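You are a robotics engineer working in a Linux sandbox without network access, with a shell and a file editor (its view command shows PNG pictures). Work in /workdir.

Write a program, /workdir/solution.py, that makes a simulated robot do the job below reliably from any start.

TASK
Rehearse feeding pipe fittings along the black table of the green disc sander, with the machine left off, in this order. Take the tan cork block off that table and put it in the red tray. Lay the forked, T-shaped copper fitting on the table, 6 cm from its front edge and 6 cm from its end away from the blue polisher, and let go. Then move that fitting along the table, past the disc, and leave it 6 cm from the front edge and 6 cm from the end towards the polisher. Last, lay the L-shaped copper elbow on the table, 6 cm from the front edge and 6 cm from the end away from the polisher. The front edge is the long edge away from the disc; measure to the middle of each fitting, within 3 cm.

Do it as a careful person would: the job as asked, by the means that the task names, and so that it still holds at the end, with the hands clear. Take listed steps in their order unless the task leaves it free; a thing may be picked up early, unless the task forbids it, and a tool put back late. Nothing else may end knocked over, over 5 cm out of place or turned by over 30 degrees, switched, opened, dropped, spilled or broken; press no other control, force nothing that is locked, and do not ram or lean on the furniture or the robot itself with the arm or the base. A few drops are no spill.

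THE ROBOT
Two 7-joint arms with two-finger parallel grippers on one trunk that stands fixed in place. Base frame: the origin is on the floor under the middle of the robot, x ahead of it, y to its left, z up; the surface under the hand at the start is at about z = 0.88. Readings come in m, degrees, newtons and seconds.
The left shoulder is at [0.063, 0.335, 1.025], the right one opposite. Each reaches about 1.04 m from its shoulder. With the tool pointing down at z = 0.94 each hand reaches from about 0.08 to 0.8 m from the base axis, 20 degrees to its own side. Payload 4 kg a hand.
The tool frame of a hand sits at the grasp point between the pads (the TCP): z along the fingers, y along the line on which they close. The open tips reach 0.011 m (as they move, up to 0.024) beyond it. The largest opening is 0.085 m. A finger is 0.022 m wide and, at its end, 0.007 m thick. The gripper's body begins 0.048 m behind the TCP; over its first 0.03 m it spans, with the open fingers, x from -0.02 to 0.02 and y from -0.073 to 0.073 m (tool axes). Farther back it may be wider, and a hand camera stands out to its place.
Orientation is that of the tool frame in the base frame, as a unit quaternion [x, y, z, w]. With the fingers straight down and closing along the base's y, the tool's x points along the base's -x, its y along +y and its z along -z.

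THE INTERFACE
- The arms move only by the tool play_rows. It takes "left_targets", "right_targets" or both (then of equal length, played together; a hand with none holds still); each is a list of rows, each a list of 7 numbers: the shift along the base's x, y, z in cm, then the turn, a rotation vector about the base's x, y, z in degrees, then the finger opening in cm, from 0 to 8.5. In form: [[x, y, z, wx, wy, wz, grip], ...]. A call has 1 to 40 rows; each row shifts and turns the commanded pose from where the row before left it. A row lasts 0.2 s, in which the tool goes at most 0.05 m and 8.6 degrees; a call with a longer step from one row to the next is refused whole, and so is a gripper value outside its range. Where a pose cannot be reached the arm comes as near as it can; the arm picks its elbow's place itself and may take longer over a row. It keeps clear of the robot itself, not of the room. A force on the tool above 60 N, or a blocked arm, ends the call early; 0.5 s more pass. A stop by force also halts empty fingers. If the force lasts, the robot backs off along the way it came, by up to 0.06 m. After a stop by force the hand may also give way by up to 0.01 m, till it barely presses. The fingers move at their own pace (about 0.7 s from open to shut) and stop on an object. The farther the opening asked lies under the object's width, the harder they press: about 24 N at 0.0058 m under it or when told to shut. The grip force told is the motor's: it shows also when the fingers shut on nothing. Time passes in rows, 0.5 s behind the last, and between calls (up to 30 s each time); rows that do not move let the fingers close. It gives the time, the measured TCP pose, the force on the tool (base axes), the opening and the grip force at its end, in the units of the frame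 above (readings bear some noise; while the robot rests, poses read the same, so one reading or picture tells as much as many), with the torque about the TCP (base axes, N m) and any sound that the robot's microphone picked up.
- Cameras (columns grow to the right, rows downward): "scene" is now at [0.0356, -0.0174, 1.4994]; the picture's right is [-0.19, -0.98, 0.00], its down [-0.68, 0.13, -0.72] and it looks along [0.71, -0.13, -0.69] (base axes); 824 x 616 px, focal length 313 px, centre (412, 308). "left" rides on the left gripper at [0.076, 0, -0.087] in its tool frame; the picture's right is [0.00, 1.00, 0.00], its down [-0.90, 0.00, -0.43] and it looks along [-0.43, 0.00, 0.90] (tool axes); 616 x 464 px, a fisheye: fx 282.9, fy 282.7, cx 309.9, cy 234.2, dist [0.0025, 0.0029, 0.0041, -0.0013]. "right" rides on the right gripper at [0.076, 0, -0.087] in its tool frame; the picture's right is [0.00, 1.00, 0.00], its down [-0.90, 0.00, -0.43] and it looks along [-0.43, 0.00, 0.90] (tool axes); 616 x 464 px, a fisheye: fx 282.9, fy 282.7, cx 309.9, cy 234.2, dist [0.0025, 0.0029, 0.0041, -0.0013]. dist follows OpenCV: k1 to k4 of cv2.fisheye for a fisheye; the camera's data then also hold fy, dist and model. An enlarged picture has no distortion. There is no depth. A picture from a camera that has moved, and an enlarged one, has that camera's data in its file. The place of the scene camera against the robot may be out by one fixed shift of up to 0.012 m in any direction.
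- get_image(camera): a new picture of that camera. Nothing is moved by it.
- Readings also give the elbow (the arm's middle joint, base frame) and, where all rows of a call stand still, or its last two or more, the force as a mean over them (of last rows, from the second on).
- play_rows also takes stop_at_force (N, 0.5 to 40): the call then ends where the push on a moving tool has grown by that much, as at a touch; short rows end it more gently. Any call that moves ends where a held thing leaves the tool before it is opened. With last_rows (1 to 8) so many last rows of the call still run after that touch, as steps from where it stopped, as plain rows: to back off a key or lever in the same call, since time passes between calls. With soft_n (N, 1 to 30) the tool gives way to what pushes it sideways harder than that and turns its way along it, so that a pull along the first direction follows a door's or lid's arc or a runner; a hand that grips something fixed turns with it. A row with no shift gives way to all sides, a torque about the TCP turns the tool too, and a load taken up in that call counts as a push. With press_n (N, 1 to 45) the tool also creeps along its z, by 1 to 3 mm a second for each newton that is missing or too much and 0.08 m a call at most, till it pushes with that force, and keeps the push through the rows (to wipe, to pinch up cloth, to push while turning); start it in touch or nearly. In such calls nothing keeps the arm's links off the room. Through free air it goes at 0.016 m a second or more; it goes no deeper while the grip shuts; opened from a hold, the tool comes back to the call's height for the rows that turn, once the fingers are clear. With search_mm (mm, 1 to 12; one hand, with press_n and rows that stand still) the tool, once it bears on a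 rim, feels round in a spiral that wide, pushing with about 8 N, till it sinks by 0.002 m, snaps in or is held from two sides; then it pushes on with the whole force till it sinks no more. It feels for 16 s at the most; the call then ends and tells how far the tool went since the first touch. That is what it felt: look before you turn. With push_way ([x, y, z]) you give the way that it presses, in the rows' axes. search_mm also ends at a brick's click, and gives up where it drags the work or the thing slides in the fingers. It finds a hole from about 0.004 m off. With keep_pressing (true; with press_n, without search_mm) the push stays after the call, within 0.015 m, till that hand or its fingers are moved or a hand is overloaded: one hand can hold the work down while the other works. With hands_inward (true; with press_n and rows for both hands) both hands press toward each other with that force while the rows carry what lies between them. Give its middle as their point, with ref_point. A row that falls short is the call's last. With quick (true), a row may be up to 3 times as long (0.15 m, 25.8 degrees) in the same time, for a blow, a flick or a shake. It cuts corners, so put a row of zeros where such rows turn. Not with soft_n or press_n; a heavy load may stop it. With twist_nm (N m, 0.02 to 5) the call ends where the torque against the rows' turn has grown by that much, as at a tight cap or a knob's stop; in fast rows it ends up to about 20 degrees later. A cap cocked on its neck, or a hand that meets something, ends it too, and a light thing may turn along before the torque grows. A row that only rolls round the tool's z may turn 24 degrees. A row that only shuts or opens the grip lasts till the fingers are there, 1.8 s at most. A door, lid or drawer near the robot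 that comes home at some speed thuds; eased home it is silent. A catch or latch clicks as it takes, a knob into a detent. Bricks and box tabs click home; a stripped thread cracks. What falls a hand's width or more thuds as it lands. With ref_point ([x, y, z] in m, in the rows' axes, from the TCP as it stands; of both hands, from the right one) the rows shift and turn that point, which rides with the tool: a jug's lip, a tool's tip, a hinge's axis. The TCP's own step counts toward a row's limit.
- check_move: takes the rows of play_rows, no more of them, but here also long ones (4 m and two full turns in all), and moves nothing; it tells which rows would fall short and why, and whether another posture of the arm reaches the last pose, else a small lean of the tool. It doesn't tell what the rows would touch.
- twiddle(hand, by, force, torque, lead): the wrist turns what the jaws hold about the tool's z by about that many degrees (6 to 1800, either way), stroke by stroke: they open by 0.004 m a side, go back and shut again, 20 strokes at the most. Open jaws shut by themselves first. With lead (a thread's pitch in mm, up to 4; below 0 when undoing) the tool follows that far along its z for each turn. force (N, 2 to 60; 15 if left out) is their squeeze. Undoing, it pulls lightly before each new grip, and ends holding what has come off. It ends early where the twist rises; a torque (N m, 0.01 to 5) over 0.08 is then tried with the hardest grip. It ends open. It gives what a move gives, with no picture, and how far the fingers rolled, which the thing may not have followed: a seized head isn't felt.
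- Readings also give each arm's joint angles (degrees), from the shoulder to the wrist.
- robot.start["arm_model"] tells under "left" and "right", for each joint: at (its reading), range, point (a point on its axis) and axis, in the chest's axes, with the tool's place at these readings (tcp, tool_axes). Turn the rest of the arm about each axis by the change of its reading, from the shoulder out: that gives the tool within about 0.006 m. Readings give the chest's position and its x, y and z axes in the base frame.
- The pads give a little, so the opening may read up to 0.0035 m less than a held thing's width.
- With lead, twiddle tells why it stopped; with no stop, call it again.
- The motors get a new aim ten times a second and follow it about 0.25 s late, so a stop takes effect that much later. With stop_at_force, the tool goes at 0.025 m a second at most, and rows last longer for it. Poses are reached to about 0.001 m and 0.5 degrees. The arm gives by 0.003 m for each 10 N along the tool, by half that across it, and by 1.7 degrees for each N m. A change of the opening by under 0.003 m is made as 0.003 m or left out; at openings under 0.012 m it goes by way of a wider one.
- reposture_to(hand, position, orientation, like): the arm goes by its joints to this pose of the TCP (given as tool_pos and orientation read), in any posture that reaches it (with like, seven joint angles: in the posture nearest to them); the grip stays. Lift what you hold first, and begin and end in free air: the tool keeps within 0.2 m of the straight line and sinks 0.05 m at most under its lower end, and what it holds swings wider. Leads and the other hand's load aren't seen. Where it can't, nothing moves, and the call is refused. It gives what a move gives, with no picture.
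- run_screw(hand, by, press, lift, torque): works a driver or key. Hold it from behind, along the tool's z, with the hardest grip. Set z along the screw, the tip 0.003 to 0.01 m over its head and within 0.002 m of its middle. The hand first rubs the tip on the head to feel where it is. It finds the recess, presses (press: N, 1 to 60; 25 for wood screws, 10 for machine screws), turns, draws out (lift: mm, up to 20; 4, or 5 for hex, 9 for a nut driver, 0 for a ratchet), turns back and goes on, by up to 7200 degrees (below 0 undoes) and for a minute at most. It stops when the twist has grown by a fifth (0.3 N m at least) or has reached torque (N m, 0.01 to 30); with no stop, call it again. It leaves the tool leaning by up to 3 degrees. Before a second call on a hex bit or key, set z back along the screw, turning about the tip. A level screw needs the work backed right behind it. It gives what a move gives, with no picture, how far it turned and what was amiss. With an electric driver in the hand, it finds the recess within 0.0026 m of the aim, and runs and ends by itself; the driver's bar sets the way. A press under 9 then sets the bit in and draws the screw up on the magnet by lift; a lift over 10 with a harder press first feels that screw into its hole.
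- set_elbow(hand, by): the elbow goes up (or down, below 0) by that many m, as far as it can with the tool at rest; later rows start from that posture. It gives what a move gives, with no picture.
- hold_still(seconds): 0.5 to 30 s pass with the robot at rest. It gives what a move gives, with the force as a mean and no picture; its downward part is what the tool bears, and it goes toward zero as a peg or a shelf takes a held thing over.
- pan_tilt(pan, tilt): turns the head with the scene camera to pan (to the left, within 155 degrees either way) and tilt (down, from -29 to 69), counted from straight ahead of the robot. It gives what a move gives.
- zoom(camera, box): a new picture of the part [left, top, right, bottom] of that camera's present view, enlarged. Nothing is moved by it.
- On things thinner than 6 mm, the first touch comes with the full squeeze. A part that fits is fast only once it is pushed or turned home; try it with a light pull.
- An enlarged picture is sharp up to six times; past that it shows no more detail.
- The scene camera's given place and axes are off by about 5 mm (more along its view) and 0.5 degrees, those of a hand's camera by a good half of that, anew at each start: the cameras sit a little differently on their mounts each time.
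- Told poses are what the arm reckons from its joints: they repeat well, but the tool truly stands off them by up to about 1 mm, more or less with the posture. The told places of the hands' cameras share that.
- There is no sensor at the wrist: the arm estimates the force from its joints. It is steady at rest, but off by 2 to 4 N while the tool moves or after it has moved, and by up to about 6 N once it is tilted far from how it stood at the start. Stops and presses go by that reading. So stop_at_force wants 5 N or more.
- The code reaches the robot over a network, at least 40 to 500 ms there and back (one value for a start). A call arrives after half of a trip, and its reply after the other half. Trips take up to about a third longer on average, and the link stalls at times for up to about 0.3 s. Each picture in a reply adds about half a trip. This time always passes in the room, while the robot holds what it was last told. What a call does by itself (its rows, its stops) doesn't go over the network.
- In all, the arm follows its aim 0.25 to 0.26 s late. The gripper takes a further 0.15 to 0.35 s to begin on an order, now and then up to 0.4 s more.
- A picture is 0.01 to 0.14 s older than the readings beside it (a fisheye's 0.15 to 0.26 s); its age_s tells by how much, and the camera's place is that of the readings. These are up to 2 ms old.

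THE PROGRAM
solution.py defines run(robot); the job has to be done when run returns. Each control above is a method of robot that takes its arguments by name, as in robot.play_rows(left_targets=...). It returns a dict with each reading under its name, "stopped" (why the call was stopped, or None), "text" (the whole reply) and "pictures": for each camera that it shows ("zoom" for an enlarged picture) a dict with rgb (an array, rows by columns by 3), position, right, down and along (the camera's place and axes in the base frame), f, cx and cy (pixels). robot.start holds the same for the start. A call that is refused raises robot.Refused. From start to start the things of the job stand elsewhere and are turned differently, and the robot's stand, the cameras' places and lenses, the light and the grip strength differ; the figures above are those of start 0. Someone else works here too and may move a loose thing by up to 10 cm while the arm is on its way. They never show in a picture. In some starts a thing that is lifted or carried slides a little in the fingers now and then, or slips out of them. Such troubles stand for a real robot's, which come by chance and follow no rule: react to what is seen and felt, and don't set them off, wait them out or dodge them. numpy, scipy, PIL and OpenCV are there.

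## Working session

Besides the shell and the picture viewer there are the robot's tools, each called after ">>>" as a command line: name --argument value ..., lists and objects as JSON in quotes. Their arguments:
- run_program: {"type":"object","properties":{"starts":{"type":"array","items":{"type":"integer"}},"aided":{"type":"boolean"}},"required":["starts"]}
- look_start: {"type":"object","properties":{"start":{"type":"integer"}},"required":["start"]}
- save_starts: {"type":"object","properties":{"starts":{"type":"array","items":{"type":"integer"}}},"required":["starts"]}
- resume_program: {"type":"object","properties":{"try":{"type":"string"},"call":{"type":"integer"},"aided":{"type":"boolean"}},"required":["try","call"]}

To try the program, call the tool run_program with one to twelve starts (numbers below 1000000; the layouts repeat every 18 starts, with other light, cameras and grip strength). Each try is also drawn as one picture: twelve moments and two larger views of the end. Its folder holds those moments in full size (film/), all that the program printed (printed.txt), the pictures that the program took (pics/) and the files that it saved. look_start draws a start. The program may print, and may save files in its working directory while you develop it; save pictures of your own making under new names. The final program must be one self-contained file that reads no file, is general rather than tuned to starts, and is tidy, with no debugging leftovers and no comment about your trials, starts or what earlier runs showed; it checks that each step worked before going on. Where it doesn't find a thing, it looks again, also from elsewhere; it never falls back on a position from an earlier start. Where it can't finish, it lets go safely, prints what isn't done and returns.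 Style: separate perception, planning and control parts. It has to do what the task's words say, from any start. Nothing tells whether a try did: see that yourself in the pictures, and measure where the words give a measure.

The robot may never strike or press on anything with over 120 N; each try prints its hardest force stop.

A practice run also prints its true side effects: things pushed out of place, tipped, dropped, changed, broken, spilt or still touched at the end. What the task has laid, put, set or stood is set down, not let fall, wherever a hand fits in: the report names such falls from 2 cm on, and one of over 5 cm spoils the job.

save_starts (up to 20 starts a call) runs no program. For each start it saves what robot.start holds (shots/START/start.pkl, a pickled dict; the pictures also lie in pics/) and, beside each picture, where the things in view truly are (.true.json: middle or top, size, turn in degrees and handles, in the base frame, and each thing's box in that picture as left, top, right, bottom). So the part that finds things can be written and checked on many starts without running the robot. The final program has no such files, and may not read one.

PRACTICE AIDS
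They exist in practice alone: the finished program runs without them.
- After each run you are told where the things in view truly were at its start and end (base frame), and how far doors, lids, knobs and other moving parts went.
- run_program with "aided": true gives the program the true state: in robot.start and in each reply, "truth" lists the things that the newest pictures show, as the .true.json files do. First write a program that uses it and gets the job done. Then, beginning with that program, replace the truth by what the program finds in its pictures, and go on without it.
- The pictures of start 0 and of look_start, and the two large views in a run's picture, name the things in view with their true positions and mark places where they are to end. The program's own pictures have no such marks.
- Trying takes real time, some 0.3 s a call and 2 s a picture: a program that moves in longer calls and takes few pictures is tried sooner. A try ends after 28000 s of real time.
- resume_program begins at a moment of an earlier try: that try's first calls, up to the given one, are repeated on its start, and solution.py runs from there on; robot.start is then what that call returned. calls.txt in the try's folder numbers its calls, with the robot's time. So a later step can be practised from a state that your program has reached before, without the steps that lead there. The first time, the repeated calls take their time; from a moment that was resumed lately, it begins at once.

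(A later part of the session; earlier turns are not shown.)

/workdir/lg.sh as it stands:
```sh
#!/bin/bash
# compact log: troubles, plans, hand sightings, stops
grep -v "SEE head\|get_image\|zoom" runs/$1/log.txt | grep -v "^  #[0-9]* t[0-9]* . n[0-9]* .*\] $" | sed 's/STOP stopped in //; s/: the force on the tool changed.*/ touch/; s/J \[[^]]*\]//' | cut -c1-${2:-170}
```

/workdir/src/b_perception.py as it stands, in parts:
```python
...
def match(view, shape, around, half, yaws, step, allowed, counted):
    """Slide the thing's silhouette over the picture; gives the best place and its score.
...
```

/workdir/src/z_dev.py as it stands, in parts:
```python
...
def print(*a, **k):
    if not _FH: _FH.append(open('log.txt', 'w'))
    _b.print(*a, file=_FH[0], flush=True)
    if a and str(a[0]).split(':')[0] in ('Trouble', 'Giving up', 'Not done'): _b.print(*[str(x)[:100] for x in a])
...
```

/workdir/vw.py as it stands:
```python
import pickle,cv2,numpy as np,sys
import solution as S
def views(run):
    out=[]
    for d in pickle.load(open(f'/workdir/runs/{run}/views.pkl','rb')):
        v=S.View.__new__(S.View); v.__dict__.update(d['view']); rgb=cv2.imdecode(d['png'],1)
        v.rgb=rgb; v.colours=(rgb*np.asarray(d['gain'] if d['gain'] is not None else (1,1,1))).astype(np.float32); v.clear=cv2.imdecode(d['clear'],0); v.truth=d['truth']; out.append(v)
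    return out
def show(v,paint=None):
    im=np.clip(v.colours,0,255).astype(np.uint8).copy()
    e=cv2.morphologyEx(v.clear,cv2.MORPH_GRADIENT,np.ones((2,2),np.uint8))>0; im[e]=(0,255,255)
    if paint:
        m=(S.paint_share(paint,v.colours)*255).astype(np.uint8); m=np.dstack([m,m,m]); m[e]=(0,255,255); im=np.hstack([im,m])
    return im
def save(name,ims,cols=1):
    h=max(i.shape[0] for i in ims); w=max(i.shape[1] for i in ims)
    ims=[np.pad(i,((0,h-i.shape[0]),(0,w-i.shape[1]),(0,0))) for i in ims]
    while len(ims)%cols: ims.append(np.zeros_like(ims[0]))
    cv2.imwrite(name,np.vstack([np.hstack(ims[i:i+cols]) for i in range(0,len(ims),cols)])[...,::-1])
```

>>> run_program --starts '[4,8,9,10,11,12]' --aided true

```text
start 4: the program ran to its end; ended at 166 s after 91 calls; force stops 0; side effects: none; picture: runs/009_start4/film.png
truly, at the start (base frame, m): cork sanding block middle [0.535, 0.085, 1.094], turned 41.0 degrees; red knob tray middle [0.381, -0.392, 0.897], turned -112.0 degrees; copper tee middle [0.384, 0.077, 0.889], turned -72.0 degrees; sander table top [0.51, 0.1, 1.08], turned -90.0 degrees; copper elbow middle [0.283, 0.226, 0.889], turned -90.0 degrees; sanding disc middle [0.601, 0.1, 1.1], turned to 0.0 degrees (shut 0.0, open 360.0); dull salvaged pull middle [0.309, -0.044, 0.9], turned -92.0 degrees; disc sander start button middle [0.503, 0.182, 0.93], slid to -0.0 (shut 0.0, open 0.003); disc sander stop button middle [0.503, 0.138, 0.93], slid to -0.0 (shut 0.0, open 0.003); polisher switch middle [0.505, -0.37, 0.933], turned to -25.0 degrees (shut -25.0, open 25.0); oak offcut middle [0.328, 0.443, 0.891], turned -89.0 degrees
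truly, at the end (base frame, m): cork sanding block middle [0.379, -0.387, 0.898], turned 68.0 degrees; red knob tray middle [0.381, -0.392, 0.897], turned -112.0 degrees; copper tee middle [0.505, 0.009, 1.089], turned -58.0 degrees; sander table top [0.51, 0.1, 1.08], turned -90.0 degrees; copper elbow middle [0.5, 0.181, 1.089], turned -139.0 degrees; oak offcut middle [0.328, 0.443, 0.891], turned -89.0 degrees; tan tack cloth middle [0.382, -0.697, 0.883], its own corners [[0.289, -0.786, 0.883], [0.466, -0.791, 0.883], [0.473, -0.614, 0.883], [0.296, -0.609, 0.884]], 100% lying open; polishing mop middle [0.61, -0.535, 1.07], turned to 0.0 degrees (shut 0.0, open 360.0); hinge borer head middle [0.618, 0.67, 1.154], slid to -0.0 (shut 0.0, open 0.06); polisher switch middle [0.505, -0.37, 0.933], turned to -25.0 degrees (shut -25.0, open 25.0); hinge borer cup bit middle [0.58, 0.67, 1.007], turned to 0.0 degrees (shut 0.0, open 360.0)
truly, parts that move: sanding disc turns from 0 (shut) to 360 (open) degrees: 0 at the start, 0 to 0 on the way, 0 at the end; disc sander start button slides from 0 (shut) to 3 (open) mm: -0 at the start, -0 to -0 on the way, -0 at the end; disc sander stop button slides from 0 (shut) to 3 (open) mm: -0 at the start, -0 to -0 on the way, -0 at the end; polisher switch turns from -25 (shut) to 25 (open) degrees: -25 at the start, -25 to -25 on the way, -25 at the end; hinge borer head slides from 0 (shut) to 60 (open) mm: -0 at the start, -0 to -0 on the way, -0 at the end; hinge borer cup bit turns from 0 (shut) to 360 (open) degrees: 0 at the start, 0 to 0 on the way, 0 at the end; polishing mop turns from 0 (shut) to 360 (open) degrees: 0 at the start, 0 to 0 on the way, 0 at the end; clamps drawer slides from 0 (shut) to 306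 (open) mm: 0 at the start, 0 to 0 on the way, 0 at the end

start 8: the program ran to its end; ended at 171 s after 92 calls; force stops 0; side effects: none; picture: runs/009_start8/film.png
truly, at the start (base frame, m): cork sanding block middle [0.629, 0.119, 1.094], turned 33.0 degrees; red knob tray middle [0.484, -0.417, 0.897], turned 98.0 degrees; copper tee middle [0.49, -0.229, 0.889], turned 50.0 degrees; sander table top [0.61, 0.05, 1.08], turned -90.0 degrees; copper elbow middle [0.444, 0.073, 0.889], turned -179.0 degrees; dull salvaged pull middle [0.409, -0.203, 0.9], turned -92.0 degrees; hinge borer head middle [0.718, 0.62, 1.154], slid to -0.0 (shut 0.0, open 0.06); oak offcut middle [0.428, 0.393, 0.891], turned -89.0 degrees; hinge borer cup bit middle [0.68, 0.62, 1.007], turned to 0.0 degrees (shut 0.0, open 360.0)
truly, at the end (base frame, m): cork sanding block middle [0.483, -0.416, 0.898], turned 53.0 degrees; red knob tray middle [0.484, -0.417, 0.897], turned 98.0 degrees; copper tee middle [0.602, -0.033, 1.089], turned 48.0 degrees; sander table top [0.61, 0.05, 1.08], turned -90.0 degrees; copper elbow middle [0.6, 0.137, 1.089], turned -165.0 degrees; oak offcut middle [0.428, 0.393, 0.891], turned -89.0 degrees
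truly, parts that move: hinge borer head slides from 0 (shut) to 60 (open) mm: -0 at the start, -0 to -0 on the way, -0 at the end; hinge borer cup bit turns from 0 (shut) to 360 (open) degrees: 0 at the start, 0 to 0 on the way, 0 at the end; sanding disc turns from 0 (shut) to 360 (open) degrees: 0 at the start, 0 to 0 on the way, 0 at the end; disc sander stop button slides from 0 (shut) to 3 (open) mm: -0 at the start, -0 to -0 on the way, -0 at the end; disc sander start button slides from 0 (shut) to 3 (open) mm: -0 at the start, -0 to -0 on the way, -0 at the end; polisher switch turns from -25 (shut) to 25 (open) degrees: -25 at the start, -25 to -25 on the way, -25 at the end; polishing mop turns from 0 (shut) to 360 (open) degrees: 0 at the start, 0 to 0 on the way, 0 at the end; clamps drawer slides from 0 (shut) to 306 (open) mm: 0 at the start, 0 to 0 on the way, 0 at the end

start 9: the program ran to its end; ended at 201 s after 100 calls; force stops 0; side effects: none; picture: runs/009_start9/film.png
truly, at the start (base frame, m): cork sanding block middle [0.574, 0.077, 1.094], turned -78.0 degrees; red knob tray middle [0.484, -0.317, 0.897], turned -114.0 degrees; copper tee middle [0.474, 0.039, 0.889], turned -180.0 degrees; sander table top [0.61, 0.1, 1.08], turned -90.0 degrees; copper elbow middle [0.479, 0.221, 0.889], turned -148.0 degrees; dull salvaged pull middle [0.409, 0.045, 0.9], turned -92.0 degrees; sanding disc middle [0.701, 0.1, 1.1], turned to 0.0 degrees (shut 0.0, open 360.0); disc sander start button middle [0.603, 0.182, 0.93], slid to -0.0 (shut 0.0, open 0.003); disc sander stop button middle [0.603, 0.138, 0.93], slid to -0.0 (shut 0.0, open 0.003)
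truly, at the end (base frame, m): cork sanding block middle [0.484, -0.319, 0.898], turned -69.0 degrees; red knob tray middle [0.484, -0.317, 0.897], turned -113.0 degrees; copper tee middle [0.603, 0.019, 1.089], turned -149.0 degrees; sander table top [0.61, 0.1, 1.08], turned -90.0 degrees; copper elbow middle [0.6, 0.191, 1.089], turned -154.0 degrees; oak offcut middle [0.428, 0.443, 0.891], turned -89.0 degrees; tan tack cloth middle [0.482, -0.697, 0.883], its own corners [[0.389, -0.786, 0.883], [0.566, -0.791, 0.883], [0.573, -0.614, 0.883], [0.396, -0.609, 0.884]], 100% lying open
truly, parts that move: sanding disc turns from 0 (shut) to 360 (open) degrees: 0 at the start, 0 to 0 on the way, 0 at the end; disc sander start button slides from 0 (shut) to 3 (open) mm: -0 at the start, -0 to -0 on the way, -0 at the end; disc sander stop button slides from 0 (shut) to 3 (open) mm: -0 at the start, -0 to -0 on the way, -0 at the end; polisher switch turns from -25 (shut) to 25 (open) degrees: -25 at the start, -25 to -25 on the way, -25 at the end; polishing mop turns from 0 (shut) to 360 (open) degrees: 0 at the start, 0 to 0 on the way, 0 at the end; clamps drawer slides from 0 (shut) to 306 (open) mm: 0 at the start, 0 to 0 on the way, 0 at the end; spanners drawer slides from 0 (shut) to 306 (open) mm: 0 at the start, 0 to 0 on the way, 0 at the end
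Trouble: the cork block isn't seen where it was

start 10: the program ran to its end; ended at 199 s after 98 calls; force stops 0; side effects: none; picture: runs/009_start10/film.png
truly, at the start (base frame, m): cork sanding block middle [0.582, 0.052, 1.094], turned 18.0 degrees; red knob tray middle [0.378, -0.311, 0.897], turned -91.0 degrees; copper tee middle [0.454, 0.05, 0.889], turned -107.0 degrees; sander table top [0.56, 0.15, 1.08], turned -90.0 degrees; copper elbow middle [0.351, 0.276, 0.889], turned -56.0 degrees; sanding disc middle [0.651, 0.15, 1.1], turned to 0.0 degrees (shut 0.0, open 360.0); dull salvaged pull middle [0.396, 0.043, 0.9], turned -92.0 degrees; disc sander stop button middle [0.553, 0.188, 0.93], slid to -0.0 (shut 0.0, open 0.003); disc sander start button middle [0.553, 0.232, 0.93], slid to -0.0 (shut 0.0, open 0.003); polisher switch middle [0.555, -0.32, 0.933], turned to -25.0 degrees (shut -25.0, open 25.0)
truly, at the end (base frame, m): cork sanding block middle [0.377, -0.306, 0.898], turned -45.0 degrees; red knob tray middle [0.378, -0.311, 0.897], turned -91.0 degrees; copper tee middle [0.55, 0.063, 1.089], turned -60.0 degrees; sander table top [0.56, 0.15, 1.08], turned -90.0 degrees; copper elbow middle [0.549, 0.234, 1.089], turned -150.0 degrees; oak offcut middle [0.378, 0.493, 0.891], turned -89.0 degrees; tan tack cloth middle [0.432, -0.647, 0.883], its own corners [[0.339, -0.736, 0.883], [0.516, -0.741, 0.883], [0.523, -0.564, 0.883], [0.346, -0.559, 0.884]], 100% lying open
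truly, parts that move: sanding disc turns from 0 (shut) to 360 (open) degrees: 0 at the start, 0 to 0 on the way, 0 at the end; disc sander stop button slides from 0 (shut) to 3 (open) mm: -0 at the start, -0 to -0 on the way, -0 at the end; disc sander start button slides from 0 (shut) to 3 (open) mm: -0 at the start, -0 to -0 on the way, -0 at the end; polisher switch turns from -25 (shut) to 25 (open) degrees: -25 at the start, -25 to -25 on the way, -25 at the end; polishing mop turns from 0 (shut) to 360 (open) degrees: 0 at the start, 0 to 0 on the way, 0 at the end; clamps drawer slides from 0 (shut) to 306 (open) mm: 0 at the start, 0 to 0 on the way, 0 at the end; spanners drawer slides from 0 (shut) to 306 (open) mm: 0 at the start, 0 to 0 on the way, 0 at the end

start 11: the program ran to its end; ended at 160 s after 90 calls; force stops 0; side effects: none; picture: runs/009_start11/film.png
truly, at the start (base frame, m): cork sanding block middle [0.516, -0.017, 1.094], turned 158.0 degrees; red knob tray middle [0.371, -0.212, 0.897], turned 165.0 degrees; copper tee middle [0.289, 0.276, 0.889], turned 20.0 degrees; sander table top [0.51, 0.1, 1.08], turned -90.0 degrees; copper elbow middle [0.372, 0.137, 0.889], turned 35.0 degrees; sanding disc middle [0.601, 0.1, 1.1], turned to 0.0 degrees (shut 0.0, open 360.0); dull salvaged pull middle [0.309, 0.027, 0.9], turned -92.0 degrees; disc sander start button middle [0.503, 0.182, 0.93], slid to -0.0 (shut 0.0, open 0.003); disc sander stop button middle [0.503, 0.138, 0.93], slid to -0.0 (shut 0.0, open 0.003); oak offcut middle [0.328, 0.443, 0.891], turned -89.0 degrees
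truly, at the end (base frame, m): cork sanding block middle [0.372, -0.214, 0.898], turned 164.0 degrees; red knob tray middle [0.371, -0.212, 0.897], turned 165.0 degrees; copper tee middle [0.5, 0.015, 1.089], turned -45.0 degrees; sander table top [0.51, 0.1, 1.08], turned -90.0 degrees; copper elbow middle [0.506, 0.184, 1.089], turned 25.0 degrees; oak offcut middle [0.328, 0.443, 0.891], turned -89.0 degrees; tan tack cloth middle [0.382, -0.697, 0.883], its own corners [[0.289, -0.786, 0.883], [0.466, -0.791, 0.883], [0.473, -0.614, 0.883], [0.296, -0.609, 0.884]], 100% lying open; polishing mop middle [0.61, -0.535, 1.07], turned to 0.0 degrees (shut 0.0, open 360.0); hinge borer head middle [0.618, 0.67, 1.154], slid to -0.0 (shut 0.0, open 0.06); hinge borer cup bit middle [0.58, 0.67, 1.007], turned to 0.0 degrees (shut 0.0, open 360.0); polisher switch middle [0.505, -0.37, 0.933], turned to -25.0 degrees (shut -25.0, open 25.0)
truly, parts that move: sanding disc turns from 0 (shut) to 360 (open) degrees: 0 at the start, 0 to 0 on the way, 0 at the end; disc sander start button slides from 0 (shut) to 3 (open) mm: -0 at the start, -0 to -0 on the way, -0 at the end; disc sander stop button slides from 0 (shut) to 3 (open) mm: -0 at the start, -0 to -0 on the way, -0 at the end; hinge borer head slides from 0 (shut) to 60 (open) mm: -0 at the start, -0 to -0 on the way, -0 at the end; hinge borer cup bit turns from 0 (shut) to 360 (open) degrees: 0 at the start, 0 to 0 on the way, 0 at the end; polishing mop turns from 0 (shut) to 360 (open) degrees: 0 at the start, 0 to 0 on the way, 0 at the end; polisher switch turns from -25 (shut) to 25 (open) degrees: -25 at the start, -25 to -25 on the way, -25 at the end; clamps drawer slides from 0 (shut) to 306 (open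) mm: 0 at the start, 0 to 0 on the way, 0 at the end

start 12: the program ran to its end; ended at 165 s after 89 calls; force stops 0; side effects: none; picture: runs/009_start12/film.png
truly, at the start (base frame, m): cork sanding block middle [0.643, 0.066, 1.094], turned 123.0 degrees; red knob tray middle [0.47, -0.19, 0.897], turned -139.0 degrees; copper tee middle [0.408, 0.163, 0.889], turned 72.0 degrees; sander table top [0.61, 0.05, 1.08], turned -90.0 degrees; copper elbow middle [0.493, 0.146, 0.889], turned -92.0 degrees; dull salvaged pull middle [0.409, 0.021, 0.9], turned -92.0 degrees; sanding disc middle [0.701, 0.05, 1.1], turned to 0.0 degrees (shut 0.0, open 360.0); disc sander start button middle [0.603, 0.132, 0.93], slid to -0.0 (shut 0.0, open 0.003); disc sander stop button middle [0.603, 0.088, 0.93], slid to -0.0 (shut 0.0, open 0.003)
truly, at the end (base frame, m): cork sanding block middle [0.472, -0.193, 0.898], turned 132.0 degrees; red knob tray middle [0.47, -0.19, 0.897], turned -139.0 degrees; copper tee middle [0.601, -0.039, 1.089], turned 104.0 degrees; sander table top [0.61, 0.05, 1.08], turned -90.0 degrees; copper elbow middle [0.601, 0.123, 1.089], turned -79.0 degrees; oak offcut middle [0.428, 0.393, 0.891], turned -89.0 degrees
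truly, parts that move: sanding disc turns from 0 (shut) to 360 (open) degrees: 0 at the start, 0 to 0 on the way, 0 at the end; disc sander start button slides from 0 (shut) to 3 (open) mm: -0 at the start, -0 to -0 on the way, -0 at the end; disc sander stop button slides from 0 (shut) to 3 (open) mm: -0 at the start, -0 to -0 on the way, -0 at the end; polisher switch turns from -25 (shut) to 25 (open) degrees: -25 at the start, -25 to -25 on the way, -25 at the end; clamps drawer slides from 0 (shut) to 306 (open) mm: 0 at the start, 0 to 0 on the way, 0 at the end; spanners drawer slides from 0 (shut) to 306 (open) mm: 0 at the start, 0 to 0 on the way, 0 at the end
```

```bash
cd /workdir; ./lg.sh 009_start9 | head -24; ./lg.sh 009_start10 | head -20; ./lg.sh 009_start12 | grep -v touch; grep -h -i "sound\|hear" runs/00[89]*/log.txt | head
```

```text
    TABLE err 2 -0 yaw -1 (true [0.61, 0.1, 1.08] tilt None) (0.612 0.100 -1.2) score 0.79
    TABLE err 6 4 yaw 0 (true [0.61, 0.1, 1.08] tilt None) (0.616 0.104 0.0) score 0.68
Now: put the cork block in the red tray
    PLAN left cork block hold 0.000 0.000 w 0.058 pitch 20 goal 0.485 -0.306 111
    SEE hand cork block z1.080 (0.577 0.074 102) score 0.90 err 3 -3 yaw -0 (true [0.574, 0.077, 1.094] tilt 0)
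    SEE hand cork block z1.080 (0.604 0.150 101) score 0.34 err 0 -4 yaw -3 (true [0.604, 0.154, 1.094] tilt 0)
Trouble: the cork block isn't seen where it was
Now: put the cork block in the red tray
    PLAN left cork block hold 0.010 0.000 w 0.058 pitch 20 goal 0.485 -0.306 111
    SEE hand cork block z1.080 (0.604 0.153 102) score 0.88 err 0 -1 yaw -2 (true [0.604, 0.154, 1.094] tilt 0)
    SEE hand cork block z1.080 (0.605 0.151 102) score 0.86 err 1 -3 yaw -2 (true [0.604, 0.154, 1.094] tilt 0)
    SEE hand red tray z0.880 (0.485 -0.322 66) score 0.92 err 1 -5 yaw 0 (true [0.484, -0.317, 0.897] tilt 0)
  #39 t87 l n13 {'stop_at_force': 7.0} pos [0.4811, -0.3106, 0.9204] w 0.0580 F [0.7, 0.0, 2.0]  row 7 (left hand) touch
    SEE hand cork block z0.884 (0.485 -0.321 108) score 0.86 err 1 -2 yaw -3 (true [0.484, -0.319, 0.898] tilt 0)
Now: lay the tee on the table at the end away from the polisher
    PLAN left copper tee hold 0.000 0.000 w 0.039 pitch -15 goal 0.603 0.189 210
    SEE hand copper tee z0.880 (0.473 0.039 180) score 0.91 err -1 -0 yaw 0 (true [0.474, 0.039, 0.889] tilt 0)
    SEE hand copper tee z0.880 (0.473 0.039 180) score 0.90 err -1 -0 yaw 0 (true [0.474, 0.039, 0.889] tilt 0)
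  #58 t121 l n13 {'stop_at_force': 7.0} pos [0.6, 0.1871, 1.1072] w 0.0388 F [0.4, -2.3, 2.1]  row 9 (left hand) touch
    SEE hand copper tee z1.080 (0.604 0.189 210) score 0.94 err -0 0 yaw -1 (true [0.604, 0.189, 1.089] tilt 0)
Now: move the tee along the table to the end towards the polisher
    PLAN left copper tee hold 0.000 -0.009 w 0.056 pitch 20 goal 0.603 0.019 210
    SEE hand copper tee z1.080 (0.605 0.188 211) score 0.92 err 1 -1 yaw -0 (true [0.604, 0.189, 1.089] tilt 0)
    SEE hand copper tee z1.080 (0.604 0.188 211) score 0.92 err 0 -1 yaw -0 (true [0.604, 0.189, 1.089] tilt 0)
    TABLE err 6 -4 yaw 0 (true [0.56, 0.15, 1.08] tilt None) (0.566 0.146 0.0) score 0.75
    TABLE err 6 -2 yaw -1 (true [0.56, 0.15, 1.08] tilt None) (0.566 0.148 -0.6) score 0.85
Now: put the cork block in the red tray
    PLAN right cork block hold -0.020 0.000 w 0.058 pitch 20 goal 0.382 -0.303 90
    SEE hand cork block z1.080 (0.578 0.051 18) score 0.87 err -4 -1 yaw 0 (true [0.582, 0.052, 1.094] tilt 0)
    SEE hand cork block z1.080 (0.558 0.126 19) score 0.92 err 0 1 yaw 2 (true [0.558, 0.125, 1.094] tilt 0)
    PLAN left cork block hold 0.000 0.000 w 0.058 pitch 20 goal 0.382 -0.303 315
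    SEE hand cork block z1.080 (0.558 0.125 17) score 0.97 err -0 0 yaw -0 (true [0.558, 0.125, 1.094] tilt 0)
    SEE hand cork block z1.080 (0.559 0.125 17) score 0.97 err 1 0 yaw -0 (true [0.558, 0.125, 1.094] tilt 0)
    SEE hand red tray z0.880 (0.377 -0.308 89) score 0.95 err -1 3 yaw -0 (true [0.378, -0.311, 0.897] tilt 0)
  #38 t83 l n13 {'stop_at_force': 7.0} pos [0.3751, -0.306, 0.9136] w 0.0580 F [1.0, 0.3, 1.3]  row 9 (left hand) touch
    SEE hand cork block z0.884 (0.376 -0.306 134) score 0.96 err -1 0 yaw -1 (true [0.377, -0.306, 0.898] tilt 0)
Now: lay the tee on the table at the end away from the polisher
    PLAN left copper tee hold 0.000 -0.009 w 0.056 pitch -15 goal 0.553 0.233 299
    SEE hand copper tee z0.880 (0.456 0.050 253) score 0.88 err 2 -0 yaw -0 (true [0.454, 0.05, 0.889] tilt 0)
    SEE hand copper tee z0.880 (0.454 0.050 252) score 0.83 err 0 -0 yaw -1 (true [0.454, 0.05, 0.889] tilt 0)
  #57 t118 l n13 {'stop_at_force': 7.0} pos [0.5427, 0.2276, 1.105] w 0.0560 F [0.3, 0.3, 0.6]  row 8 (left hand) touch
    SEE hand copper tee z1.080 (0.555 0.234 299) score 0.92 err 2 0 yaw -1 (true [0.553, 0.234, 1.089] tilt 0)
Now: move the tee along the table to the end towards the polisher
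    PLAN left copper tee hold 0.000 0.000 w 0.039 pitch 20 goal 0.551 0.063 299
    TABLE err 10 4 yaw 1 (true [0.61, 0.05, 1.08] tilt None) (0.620 0.054 1.2) score 0.73
    TABLE err 6 -5 yaw 0 (true [0.61, 0.05, 1.08] tilt None) (0.616 0.045 0.0) score 0.83
Now: put the cork block in the red tray
    PLAN left cork block hold 0.030 0.000 w 0.058 pitch 20 goal 0.474 -0.197 131
    SEE hand cork block z1.080 (0.641 0.066 123) score 0.88 err -2 -0 yaw 0 (true [0.643, 0.066, 1.094] tilt 0)
    SEE hand cork block z1.080 (0.641 0.066 122) score 0.88 err -2 -0 yaw -1 (true [0.643, 0.066, 1.094] tilt 0)
    SEE hand red tray z0.880 (0.472 -0.194 41) score 0.92 err 2 -4 yaw 0 (true [0.47, -0.19, 0.897] tilt 0)
    SEE hand cork block z0.884 (0.472 -0.194 132) score 0.81 err -0 -1 yaw -0 (true [0.472, -0.193, 0.898] tilt 0)
Now: lay the tee on the table at the end away from the polisher
    PLAN left copper tee hold 0.000 0.000 w 0.039 pitch 20 goal 0.603 0.130 105
    SEE hand copper tee z0.880 (0.406 0.162 72) score 0.95 err -2 -1 yaw 0 (true [0.408, 0.163, 0.889] tilt 0)
    SEE hand copper tee z0.880 (0.407 0.162 72) score 0.95 err -1 -1 yaw -0 (true [0.408, 0.163, 0.889] tilt 0)
    SEE hand copper tee z1.080 (0.602 0.129 106) score 0.91 err -0 -2 yaw 1 (true [0.602, 0.131, 1.089] tilt 0)
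Now: move the tee along the table to the end towards the polisher
    PLAN left copper tee hold 0.000 0.000 w 0.039 pitch 30 goal 0.603 -0.040 106
    SEE hand copper tee z1.080 (0.602 0.129 104) score 0.89 err -0 -2 yaw -1 (true [0.602, 0.131, 1.089] tilt 0)
    SEE hand copper tee z1.080 (0.601 0.130 104) score 0.91 err -1 -1 yaw -1 (true [0.602, 0.131, 1.089] tilt 0)
    SEE hand copper tee z1.080 (0.602 -0.041 106) score 0.93 err 1 -2 yaw 2 (true [0.601, -0.039, 1.089] tilt 0)
Now: lay the elbow on the table at the end away from the polisher
    PLAN left copper elbow hold -0.013 -0.013 w 0.018 pitch -30 goal 0.603 0.130 285
    SEE hand copper elbow z0.880 (0.497 0.153 268) score 0.87 err 4 7 yaw -0 (true [0.493, 0.146, 0.889] tilt 0)
    SEE hand copper elbow z0.880 (0.497 0.152 269) score 0.89 err 4 6 yaw 1 (true [0.493, 0.146, 0.889] tilt 0)
    SEE hand copper elbow z1.080 (0.603 0.129 285) score 0.72 err 2 6 yaw 4 (true [0.601, 0.123, 1.089] tilt 0)
Done: put the cork block in the red tray
Done: lay the tee on the table at the end away from the polisher
Done: move the tee along the table to the end towards the polisher
Done: lay the elbow on the table at the end away from the polisher
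```

>>> run_program --starts '[13,14,15,16,17]' --aided true

```text
start 13: the program ran to its end; ended at 153 s after 85 calls; force stops 0; side effects: none; picture: runs/010_start13/film.png
truly, at the start (base frame, m): cork sanding block middle [0.543, 0.125, 1.094], turned -158.0 degrees; red knob tray middle [0.424, -0.075, 0.897], turned 8.0 degrees; copper tee middle [0.42, 0.148, 0.889], turned 32.0 degrees; sander table top [0.56, 0.1, 1.08], turned -90.0 degrees; copper elbow middle [0.368, 0.301, 0.889], turned 62.0 degrees; sanding disc middle [0.651, 0.1, 1.1], turned to 0.0 degrees (shut 0.0, open 360.0); dull salvaged pull middle [0.359, 0.096, 0.9], turned -92.0 degrees; disc sander start button middle [0.553, 0.182, 0.93], slid to -0.0 (shut 0.0, open 0.003); disc sander stop button middle [0.553, 0.138, 0.93], slid to -0.0 (shut 0.0, open 0.003); oak offcut middle [0.378, 0.443, 0.891], turned -89.0 degrees
truly, at the end (base frame, m): cork sanding block middle [0.422, -0.075, 0.898], turned 157.0 degrees; red knob tray middle [0.424, -0.075, 0.897], turned 8.0 degrees; copper tee middle [0.552, 0.012, 1.089], turned 29.0 degrees; sander table top [0.56, 0.1, 1.08], turned -90.0 degrees; copper elbow middle [0.557, 0.185, 1.089], turned 41.0 degrees; oak offcut middle [0.378, 0.443, 0.891], turned -89.0 degrees; tan tack cloth middle [0.432, -0.697, 0.883], its own corners [[0.339, -0.786, 0.883], [0.516, -0.791, 0.883], [0.523, -0.614, 0.883], [0.346, -0.609, 0.884]], 100% lying open
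truly, parts that move: sanding disc turns from 0 (shut) to 360 (open) degrees: 0 at the start, 0 to 0 on the way, 0 at the end; disc sander start button slides from 0 (shut) to 3 (open) mm: -0 at the start, -0 to -0 on the way, -0 at the end; disc sander stop button slides from 0 (shut) to 3 (open) mm: -0 at the start, -0 to -0 on the way, -0 at the end; polisher switch turns from -25 (shut) to 25 (open) degrees: -25 at the start, -25 to -25 on the way, -25 at the end; clamps drawer slides from 0 (shut) to 306 (open) mm: 0 at the start, 0 to 0 on the way, 0 at the end; spanners drawer slides from 0 (shut) to 306 (open) mm: 0 at the start, 0 to 0 on the way, 0 at the end

start 14: the program ran to its end; ended at 183 s after 93 calls; force stops 0; side effects: none; picture: runs/010_start14/film.png
truly, at the start (base frame, m): cork sanding block middle [0.573, 0.047, 1.094], turned 179.0 degrees; red knob tray middle [0.406, -0.388, 0.897], turned -78.0 degrees; copper tee middle [0.436, -0.021, 0.889], turned 26.0 degrees; sander table top [0.56, 0.05, 1.08], turned -90.0 degrees; copper elbow middle [0.34, 0.244, 0.889], turned 21.0 degrees; sanding disc middle [0.651, 0.05, 1.1], turned to 0.0 degrees (shut 0.0, open 360.0); dull salvaged pull middle [0.359, -0.13, 0.9], turned -92.0 degrees; disc sander start button middle [0.553, 0.132, 0.93], slid to -0.0 (shut 0.0, open 0.003); disc sander stop button middle [0.553, 0.088, 0.93], slid to -0.0 (shut 0.0, open 0.003)
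truly, at the end (base frame, m): cork sanding block middle [0.408, -0.39, 0.898], turned 103.0 degrees; red knob tray middle [0.406, -0.388, 0.897], turned -78.0 degrees; copper tee middle [0.553, -0.035, 1.089], turned 32.0 degrees; sander table top [0.56, 0.05, 1.08], turned -90.0 degrees; copper elbow middle [0.554, 0.133, 1.089], turned 25.0 degrees; oak offcut middle [0.378, 0.393, 0.891], turned -89.0 degrees; tan tack cloth middle [0.432, -0.747, 0.883], its own corners [[0.339, -0.836, 0.883], [0.516, -0.841, 0.883], [0.523, -0.664, 0.883], [0.346, -0.659, 0.884]], 100% lying open
truly, parts that move: sanding disc turns from 0 (shut) to 360 (open) degrees: 0 at the start, 0 to 0 on the way, 0 at the end; disc sander start button slides from 0 (shut) to 3 (open) mm: -0 at the start, -0 to -0 on the way, -0 at the end; disc sander stop button slides from 0 (shut) to 3 (open) mm: -0 at the start, -0 to -0 on the way, -0 at the end; polisher switch turns from -25 (shut) to 25 (open) degrees: -25 at the start, -25 to -25 on the way, -25 at the end; polishing mop turns from 0 (shut) to 360 (open) degrees: 0 at the start, 0 to 0 on the way, 0 at the end; clamps drawer slides from 0 (shut) to 306 (open) mm: 0 at the start, 0 to 0 on the way, 0 at the end; spanners drawer slides from 0 (shut) to 306 (open) mm: 0 at the start, 0 to 0 on the way, 0 at the end

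start 15: the program ran to its end; ended at 156 s after 84 calls; force stops 0; side effects: none; picture: runs/010_start15/film.png
truly, at the start (base frame, m): cork sanding block middle [0.503, -0.051, 1.094], turned -49.0 degrees; red knob tray middle [0.344, -0.417, 0.897], turned 72.0 degrees; copper tee middle [0.3, -0.029, 0.889], turned 120.0 degrees; sander table top [0.51, 0.05, 1.08], turned -90.0 degrees; copper elbow middle [0.397, 0.225, 0.889], turned 134.0 degrees; sanding disc middle [0.601, 0.05, 1.1], turned to 0.0 degrees (shut 0.0, open 360.0); dull salvaged pull middle [0.309, -0.174, 0.9], turned -92.0 degrees; disc sander start button middle [0.503, 0.132, 0.93], slid to -0.0 (shut 0.0, open 0.003); disc sander stop button middle [0.503, 0.088, 0.93], slid to -0.0 (shut 0.0, open 0.003); oak offcut middle [0.328, 0.393, 0.891], turned -89.0 degrees
truly, at the end (base frame, m): cork sanding block middle [0.343, -0.418, 0.898], turned -63.0 degrees; red knob tray middle [0.344, -0.417, 0.897], turned 72.0 degrees; copper tee middle [0.5, -0.035, 1.089], turned 119.0 degrees; sander table top [0.51, 0.05, 1.08], turned -90.0 degrees; copper elbow middle [0.502, 0.142, 1.089], turned 121.0 degrees; oak offcut middle [0.328, 0.393, 0.891], turned -89.0 degrees; tan tack cloth middle [0.382, -0.747, 0.883], its own corners [[0.289, -0.836, 0.883], [0.466, -0.841, 0.883], [0.473, -0.664, 0.883], [0.296, -0.659, 0.884]], 100% lying open; polisher switch middle [0.505, -0.42, 0.933], turned to -25.0 degrees (shut -25.0, open 25.0); hinge borer head middle [0.618, 0.62, 1.154], slid to -0.0 (shut 0.0, open 0.06); polishing mop middle [0.61, -0.585, 1.07], turned to 0.0 degrees (shut 0.0, open 360.0); hinge borer cup bit middle [0.58, 0.62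, 1.007], turned to 0.0 degrees (shut 0.0, open 360.0); hinge borer switch middle [0.535, 0.775, 0.998], turned to -25.0 degrees (shut -25.0, open 25.0)
truly, parts that move: sanding disc turns from 0 (shut) to 360 (open) degrees: 0 at the start, 0 to 0 on the way, 0 at the end; disc sander start button slides from 0 (shut) to 3 (open) mm: -0 at the start, -0 to -0 on the way, -0 at the end; disc sander stop button slides from 0 (shut) to 3 (open) mm: -0 at the start, -0 to -0 on the way, -0 at the end; hinge borer head slides from 0 (shut) to 60 (open) mm: -0 at the start, -0 to -0 on the way, -0 at the end; hinge borer cup bit turns from 0 (shut) to 360 (open) degrees: 0 at the start, 0 to 0 on the way, 0 at the end; hinge borer switch turns from -25 (shut) to 25 (open) degrees: -25 at the start, -25 to -25 on the way, -25 at the end; polisher switch turns from -25 (shut) to 25 (open) degrees: -25 at the start, -25 to -25 on the way, -25 at the end; polishing mop turns from 0 (shut) to 360 (open) degrees: 0 at the start, 0 to 0 on the way, 0 at the end

start 16: the program ran to its end; ended at 176 s after 93 calls; force stops 0; side effects: none; picture: runs/010_start16/film.png
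truly, at the start (base frame, m): cork sanding block middle [0.56, 0.076, 1.094], turned -171.0 degrees; red knob tray middle [0.417, -0.394, 0.897], turned 34.0 degrees; copper tee middle [0.386, 0.024, 0.889], turned -171.0 degrees; sander table top [0.56, 0.1, 1.08], turned -90.0 degrees; copper elbow middle [0.423, -0.092, 0.889], turned -31.0 degrees; sanding disc middle [0.651, 0.1, 1.1], turned to 0.0 degrees (shut 0.0, open 360.0); dull salvaged pull middle [0.359, -0.129, 0.9], turned -92.0 degrees; disc sander stop button middle [0.553, 0.138, 0.93], slid to -0.0 (shut 0.0, open 0.003); disc sander start button middle [0.553, 0.182, 0.93], slid to -0.0 (shut 0.0, open 0.003); polisher switch middle [0.555, -0.37, 0.933], turned to -25.0 degrees (shut -25.0, open 25.0)
truly, at the end (base frame, m): cork sanding block middle [0.416, -0.392, 0.898], turned -131.0 degrees; red knob tray middle [0.417, -0.394, 0.897], turned 34.0 degrees; copper tee middle [0.552, 0.016, 1.089], turned -164.0 degrees; sander table top [0.56, 0.1, 1.08], turned -90.0 degrees; copper elbow middle [0.557, 0.184, 1.089], turned -59.0 degrees; oak offcut middle [0.378, 0.443, 0.891], turned -89.0 degrees; tan tack cloth middle [0.432, -0.697, 0.883], its own corners [[0.339, -0.786, 0.883], [0.516, -0.791, 0.883], [0.523, -0.614, 0.883], [0.346, -0.609, 0.884]], 100% lying open
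truly, parts that move: sanding disc turns from 0 (shut) to 360 (open) degrees: 0 at the start, 0 to 0 on the way, 0 at the end; disc sander stop button slides from 0 (shut) to 3 (open) mm: -0 at the start, -0 to -0 on the way, -0 at the end; disc sander start button slides from 0 (shut) to 3 (open) mm: -0 at the start, -0 to -0 on the way, -0 at the end; polisher switch turns from -25 (shut) to 25 (open) degrees: -25 at the start, -25 to -25 on the way, -25 at the end; polishing mop turns from 0 (shut) to 360 (open) degrees: 0 at the start, 0 to 0 on the way, 0 at the end; clamps drawer slides from 0 (shut) to 306 (open) mm: 0 at the start, 0 to 0 on the way, 0 at the end

start 17: the program ran to its end; ended at 212 s after 92 calls; force stops 0; side effects: none; picture: runs/010_start17/film.png
truly, at the start (base frame, m): cork sanding block middle [0.532, 0.167, 1.094], turned -7.0 degrees; red knob tray middle [0.456, -0.225, 0.897], turned 2.0 degrees; copper tee middle [0.449, 0.143, 0.889], turned -170.0 degrees; sander table top [0.56, 0.05, 1.08], turned -90.0 degrees; copper elbow middle [0.438, 0.259, 0.889], turned 143.0 degrees; sanding disc middle [0.651, 0.05, 1.1], turned to 0.0 degrees (shut 0.0, open 360.0); dull salvaged pull middle [0.359, 0.047, 0.9], turned -92.0 degrees; disc sander start button middle [0.553, 0.132, 0.93], slid to -0.0 (shut 0.0, open 0.003); disc sander stop button middle [0.553, 0.088, 0.93], slid to -0.0 (shut 0.0, open 0.003); oak offcut middle [0.378, 0.393, 0.891], turned -89.0 degrees
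truly, at the end (base frame, m): cork sanding block middle [0.455, -0.224, 0.898], turned -14.0 degrees; red knob tray middle [0.456, -0.225, 0.897], turned 2.0 degrees; copper tee middle [0.555, -0.039, 1.089], turned -166.0 degrees; sander table top [0.56, 0.05, 1.08], turned -90.0 degrees; copper elbow middle [0.555, 0.135, 1.089], turned 122.0 degrees; oak offcut middle [0.378, 0.393, 0.891], turned -89.0 degrees; tan tack cloth middle [0.432, -0.747, 0.883], its own corners [[0.339, -0.836, 0.883], [0.516, -0.841, 0.883], [0.523, -0.664, 0.883], [0.346, -0.659, 0.884]], 100% lying open; polisher switch middle [0.555, -0.42, 0.933], turned to -25.0 degrees (shut -25.0, open 25.0)
truly, parts that move: sanding disc turns from 0 (shut) to 360 (open) degrees: 0 at the start, 0 to 0 on the way, 0 at the end; disc sander start button slides from 0 (shut) to 3 (open) mm: -0 at the start, -0 to -0 on the way, -0 at the end; disc sander stop button slides from 0 (shut) to 3 (open) mm: -0 at the start, -0 to -0 on the way, -0 at the end; polisher switch turns from -25 (shut) to 25 (open) degrees: -25 at the start, -25 to -25 on the way, -25 at the end; clamps drawer slides from 0 (shut) to 306 (open) mm: 0 at the start, 0 to 0 on the way, 0 at the end; polishing mop turns from 0 (shut) to 360 (open) degrees: 0 at the start, 0 to 0 on the way, 0 at the end; spanners drawer slides from 0 (shut) to 306 (open) mm: 0 at the start, 0 to 0 on the way, 0 at the end; hinge borer cup bit turns from 0 (shut) to 360 (open) degrees: 0 at the start, 0 to 0 on the way, 0 at the end
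```

```bash
cd /workdir; ./lg.sh 010_start17 | head -14; ./lg.sh 010_start14 | head -14;  ./lg.sh 010_start16 | grep -v touch| head -24; grep -n "^  #" runs/009_start9/log.txt | sed -n 20,36p | cut -c1-150
```

```text
    TABLE err 5 -2 yaw -1 (true [0.56, 0.05, 1.08] tilt None) (0.565 0.048 -0.6) score 0.68
    TABLE err 9 -4 yaw -1 (true [0.56, 0.05, 1.08] tilt None) (0.569 0.046 -0.6) score 0.69
Now: put the cork block in the red tray
    PLAN left cork block hold 0.000 0.000 w 0.058 pitch 10 goal 0.462 -0.226 345
    SEE hand cork block z1.080 (0.537 0.166 172) score 0.68 err 5 -1 yaw -1 (true [0.532, 0.167, 1.094] tilt 0)
    SEE hand cork block z1.080 (0.537 0.166 172) score 0.64 err 5 -1 yaw -1 (true [0.532, 0.167, 1.094] tilt 0)
    SEE hand red tray z0.880 (0.460 -0.226 2) score 0.97 err 4 -1 yaw -0 (true [0.456, -0.225, 0.897] tilt 0)
  #29 t74 l n13 {'stop_at_force': 7.0} pos [0.4579, -0.2255, 0.9124] w 0.0584 F [-0.7, 1.0, 1.6]  row 9 (left hand) touch
    SEE hand cork block z0.884 (0.459 -0.224 165) score 0.91 err 4 -0 yaw -1 (true [0.455, -0.224, 0.898] tilt 0)
Now: lay the tee on the table at the end away from the polisher
    PLAN right copper tee hold 0.000 0.000 w 0.039 pitch 40 goal 0.556 0.131 194
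    SEE hand copper tee z0.880 (0.450 0.144 190) score 0.91 err 1 1 yaw 0 (true [0.449, 0.143, 0.889] tilt 0)
    SEE hand copper tee z0.880 (0.450 0.144 189) score 0.92 err 1 1 yaw -1 (true [0.449, 0.143, 0.889] tilt 0)
  #51 t124 r n13 {'stop_at_force': 7.0} pos [0.5487, 0.1296, 1.1064] w 0.0388 F [0.6, -1.8, 1.2]  row 11 (right hand) touch
    TABLE err -1 7 yaw 0 (true [0.56, 0.05, 1.08] tilt None) (0.559 0.057 0.0) score 0.77
    TABLE err 5 -0 yaw 0 (true [0.56, 0.05, 1.08] tilt None) (0.565 0.050 0.0) score 0.94
Now: put the cork block in the red tray
    PLAN right cork block hold -0.010 0.000 w 0.058 pitch 20 goal 0.406 -0.386 282
    SEE hand cork block z1.080 (0.573 0.047 -0) score 0.89 err 0 -0 yaw 1 (true [0.573, 0.047, 1.094] tilt 0)
    SEE hand cork block z1.080 (0.573 0.045 -2) score 0.89 err 0 -2 yaw -1 (true [0.573, 0.047, 1.094] tilt 0)
    SEE hand red tray z0.880 (0.407 -0.390 102) score 0.95 err 1 -2 yaw -0 (true [0.406, -0.388, 0.897] tilt 0)
  #29 t63 r n13 {'stop_at_force': 7.0} pos [0.4051, -0.3777, 0.9123] w 0.0583 F [1.7, 0.6, 0.2]  row 9 (right hand) touch
    SEE hand cork block z0.884 (0.408 -0.392 105) score 0.86 err -0 -2 yaw 2 (true [0.408, -0.39, 0.898] tilt 0)
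Now: lay the tee on the table at the end away from the polisher
    PLAN left copper tee hold 0.000 0.000 w 0.039 pitch -15 goal 0.552 0.135 30
    SEE hand copper tee z0.880 (0.436 -0.021 26) score 0.92 err 0 0 yaw -0 (true [0.436, -0.021, 0.889] tilt 0)
    SEE hand copper tee z0.880 (0.436 -0.021 26) score 0.92 err -0 -0 yaw -0 (true [0.436, -0.021, 0.889] tilt 0)
  #50 t102 l n13 {'stop_at_force': 7.0} pos [0.5491, 0.1336, 1.1072] w 0.0389 F [-0.8, 1.9, 0.2]  row 9 (left hand) touch
    TABLE err 3 1 yaw 0 (true [0.56, 0.1, 1.08] tilt None) (0.563 0.101 0.0) score 0.80
    TABLE err 10 3 yaw 0 (true [0.56, 0.1, 1.08] tilt None) (0.570 0.103 0.0) score 0.91
Now: put the cork block in the red tray
    PLAN right cork block hold 0.000 0.000 w 0.058 pitch 20 goal 0.425 -0.384 49
    SEE hand cork block z1.080 (0.563 0.080 9) score 0.94 err 3 4 yaw 0 (true [0.56, 0.076, 1.094] tilt 0)
    SEE hand cork block z1.080 (0.562 0.079 7) score 0.94 err 2 3 yaw -2 (true [0.56, 0.076, 1.094] tilt 0)
    SEE hand red tray z0.880 (0.417 -0.391 35) score 0.96 err -0 3 yaw 1 (true [0.417, -0.394, 0.897] tilt 0)
    SEE hand cork block z0.884 (0.415 -0.389 51) score 0.92 err -1 3 yaw 2 (true [0.416, -0.392, 0.898] tilt 0)
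Now: lay the tee on the table at the end away from the polisher
    PLAN left copper tee hold 0.000 0.000 w 0.039 pitch 20 goal 0.557 0.188 195
    SEE hand copper tee z0.880 (0.389 0.027 189) score 0.94 err 3 3 yaw -0 (true [0.386, 0.024, 0.889] tilt 0)
    SEE hand copper tee z0.880 (0.389 0.027 189) score 0.92 err 3 3 yaw -0 (true [0.386, 0.024, 0.889] tilt 0)
    SEE hand copper tee z1.080 (0.555 0.191 196) score 0.90 err 2 4 yaw -0 (true [0.553, 0.187, 1.089] tilt 0)
Now: move the tee along the table to the end towards the polisher
    PLAN left copper tee hold 0.000 0.000 w 0.039 pitch 20 goal 0.557 0.018 196
    SEE hand copper tee z1.080 (0.555 0.191 196) score 0.89 err 2 4 yaw -0 (true [0.553, 0.187, 1.089] tilt 0)
    SEE hand copper tee z1.080 (0.556 0.192 196) score 0.90 err 3 5 yaw -0 (true [0.553, 0.187, 1.089] tilt 0)
    SEE hand copper tee z1.080 (0.553 0.020 196) score 0.89 err 1 4 yaw -0 (true [0.552, 0.016, 1.089] tilt 0)
Now: lay the elbow on the table at the end away from the polisher
    PLAN left copper elbow hold 0.013 0.013 w 0.018 pitch -15 goal 0.557 0.188 300
    SEE hand copper elbow z0.880 (0.422 -0.091 329) score 0.93 err -1 1 yaw 0 (true [0.423, -0.092, 0.889] tilt 0)
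    SEE hand copper elbow z0.880 (0.422 -0.091 329) score 0.90 err -1 1 yaw 0 (true [0.423, -0.092, 0.889] tilt 0)
    SEE hand copper elbow z1.080 (0.558 0.186 302) score 0.88 err 1 2 yaw 2 (true [0.557, 0.184, 1.089] tilt 0)
Done: put the cork block in the red tray
45:  #28 t65 l n3  pos [0.5996, 0.175, 1.1428] w 0.0804 F [-0.6, -0.8, -0.5] J [-7, 32, -28, 52, -2, 89, 61] 
46:  #29 t67 l n8 {'stop_at_force': 7.0} pos [0.6033, 0.163, 1.1094] w 0.0804 F [0.6, -0.3, 0.9] J [-7, 32, -28, 56, -2, 83, 61] 
47:  #30 t69 l n1  pos [0.6034, 0.1631, 1.1096] w 0.0580 F [0.8, -0.4, 1.4] J [-7, 32, -28, 57, -2, 83, 61] 
48:  #31 t71 l n4  pos [0.6033, 0.1633, 1.1315] w 0.0580 F [0.6, -1.7, -1.7] J [-6, 33, -28, 52, -2, 87, 60] 
49:  #33 t74 l n7  pos [0.4935, 0.1634, 1.1898] w 0.0580 F [-0.2, -0.7, -0.3] J [-12, 17, -31, 65, -8, 89, 59] 
50:  #34 t78 l n19  pos [0.479, -0.2946, 1.0224] w 0.0580 F [0.0, -0.8, 0.5] J [49, 54, -21, 29, 13, 77, 10] 
51:  #35 t80 l n4  pos [0.4816, -0.2932, 0.9789] w 0.0580 F [1.1, -1.1, -0.8] J [47, 54, -21, 37, 13, 70, 9] 
52:  #36 get_image {'camera': 'left'}
54:  #37 t82 l n4  pos [0.481, -0.31, 0.9676] w 0.0580 F [0.2, 0.3, -0.2] J [49, 57, -20, 33, 13, 71, 9] 
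55:  #38 t84 l n9 {'stop_at_force': 7.0} pos [0.4809, -0.3094, 0.9238] w 0.0580 F [0.6, 0.0, -0.1] J [47, 58, -22, 40, 16, 63, 7] 
56:  #39 t87 l n13 {'stop_at_force': 7.0} pos [0.4811, -0.3106, 0.9204] w 0.0580 F [0.7, 0.0, 2.0] J [47, 58, -22, 41, 16, 62, 7] STOP stopped in row 
57:  #40 t88 l n1  pos [0.4803, -0.3092, 0.9197] w 0.0800 F [1.6, -1.3, -0.5] J [48, 58, -22, 41, 16, 62, 7] 
58:  #41 t91 l n10  pos [0.4691, -0.2808, 1.0045] w 0.0800 F [0.8, -0.6, -1.5] J [46, 51, -23, 41, 15, 70, 8] 
59:  #42 get_image {'camera': 'left'}
63:  #43 t93 l n1  pos [0.4693, -0.2806, 1.0046] w 0.0612 F [1.0, -0.6, -1.5] J [46, 51, -23, 40, 15, 70, 8] 
64:  #45 t99 l n20  pos [0.4507, 0.0431, 0.9938] w 0.0612 F [0.8, -0.4, -1.5] J [10, 25, -45, 94, 34, 61, 112] 
65:  #46 get_image {'camera': 'left'}
```

```bash
cd /workdir; cat > stats.py <<'EOF'
import re,sys,glob,collections,numpy as np
D=collections.defaultdict(list); F=collections.defaultdict(list)
for r in sys.argv[1:]:
    for l in open(r+'/log.txt'):
        m=re.match(r'\s+SEE (\w+) (\w+ \w+) z([\d.]+) .* score (-?[\d.]+) err (\S+) (\S+) yaw (\S+) \(true \[(.*)\] tilt (\S+)\)',l)
        if not m: continue
        cam,name,z,sc,ex,ey,yaw,tr,tilt=m.groups(); tz=float(tr.split(',')[2]); e=np.hypot(float(ex),float(ey))
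        key=(cam,name,'table' if float(z)>1 else 'bench')
        if abs(tz-float(z))<0.05 and e<35: D[key].append((float(sc),e,abs(float(yaw)),r.split('/')[-1]))
        else: F[key].append((float(sc),r.split('/')[-1]))
for k in sorted(set(D)|set(F)):
    d=sorted(D[k]); f=sorted(F[k],reverse=True)
    print(k,len(d),'low',[(x[0],x[3][4:]) for x in d[:3]],'maxerr %.0f yaw %.0f'%(max([x[1] for x in d],default=0),max([x[2] for x in d],default=0)),'| false',[(x[0],x[1][4:]) for x in f[:2]])
EOF
python3 stats.py runs/009* runs/010*; python3 -c "
from vw import *
V=views('010_start17'); W=views('009_start9'); X=views('009_start12')
save('pics/a.png',[cv2.resize(i,None,fx=.75,fy=.75,interpolation=cv2.INTER_AREA) for i in (show(V[4],'cork'),show(W[4],'cork'),show(X[-2],'copper'),show(X[6],'cork'))],2)
"
```

```text
('hand', 'copper elbow', 'bench') 22 low [(0.77, 'start8'), (0.87, 'start12'), (0.89, 'start12')] maxerr 8 yaw 8 | false []
('hand', 'copper elbow', 'table') 11 low [(0.72, 'start12'), (0.87, 'start15'), (0.87, 'start8')] maxerr 6 yaw 4 | false []
('hand', 'copper tee', 'bench') 22 low [(0.83, 'start10'), (0.87, 'start8'), (0.87, 'start8')] maxerr 4 yaw 2 | false []
('hand', 'copper tee', 'table') 44 low [(0.81, 'start14'), (0.85, 'start17'), (0.86, 'start8')] maxerr 6 yaw 2 | false []
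('hand', 'cork block', 'bench') 11 low [(0.81, 'start12'), (0.85, 'start4'), (0.86, 'start14')] maxerr 4 yaw 3 | false []
('hand', 'cork block', 'table') 26 low [(0.34, 'start9'), (0.64, 'start17'), (0.68, 'start17')] maxerr 6 yaw 3 | false []
('hand', 'red tray', 'bench') 11 low [(0.92, 'start12'), (0.92, 'start9'), (0.93, 'start4')] maxerr 5 yaw 2 | false []
('head', 'copper elbow', 'bench') 12 low [(0.83, 'start11'), (0.86, 'start12'), (0.87, 'start10')] maxerr 12 yaw 2 | false [(0.61, 'start15'), (0.56, 'start11')]
('head', 'copper elbow', 'table') 11 low [(0.74, 'start13'), (0.78, 'start17'), (0.79, 'start15')] maxerr 10 yaw 7 | false [(0.41, 'start9'), (0.4, 'start13')]
('head', 'copper tee', 'bench') 12 low [(0.79, 'start13'), (0.79, 'start10'), (0.82, 'start9')] maxerr 9 yaw 2 | false [(0.61, 'start16'), (0.56, 'start15')]
('head', 'copper tee', 'table') 11 low [(0.73, 'start8'), (0.74, 'start13'), (0.74, 'start14')] maxerr 9 yaw 3 | false [(0.33, 'start8'), (0.32, 'start9')]
('head', 'cork block', 'bench') 11 low [(0.8, 'start15'), (0.8, 'start12'), (0.82, 'start8')] maxerr 13 yaw 4 | false [(0.51, 'start14'), (0.5, 'start8')]
('head', 'cork block', 'table') 12 low [(0.78, 'start17'), (0.79, 'start12'), (0.84, 'start15')] maxerr 9 yaw 3 | false [(0.2, 'start9'), (0.2, 'start8')]
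('head', 'red tray', 'bench') 23 low [(0.89, 'start17'), (0.89, 'start17'), (0.89, 'start10')] maxerr 13 yaw 2 | false []
```

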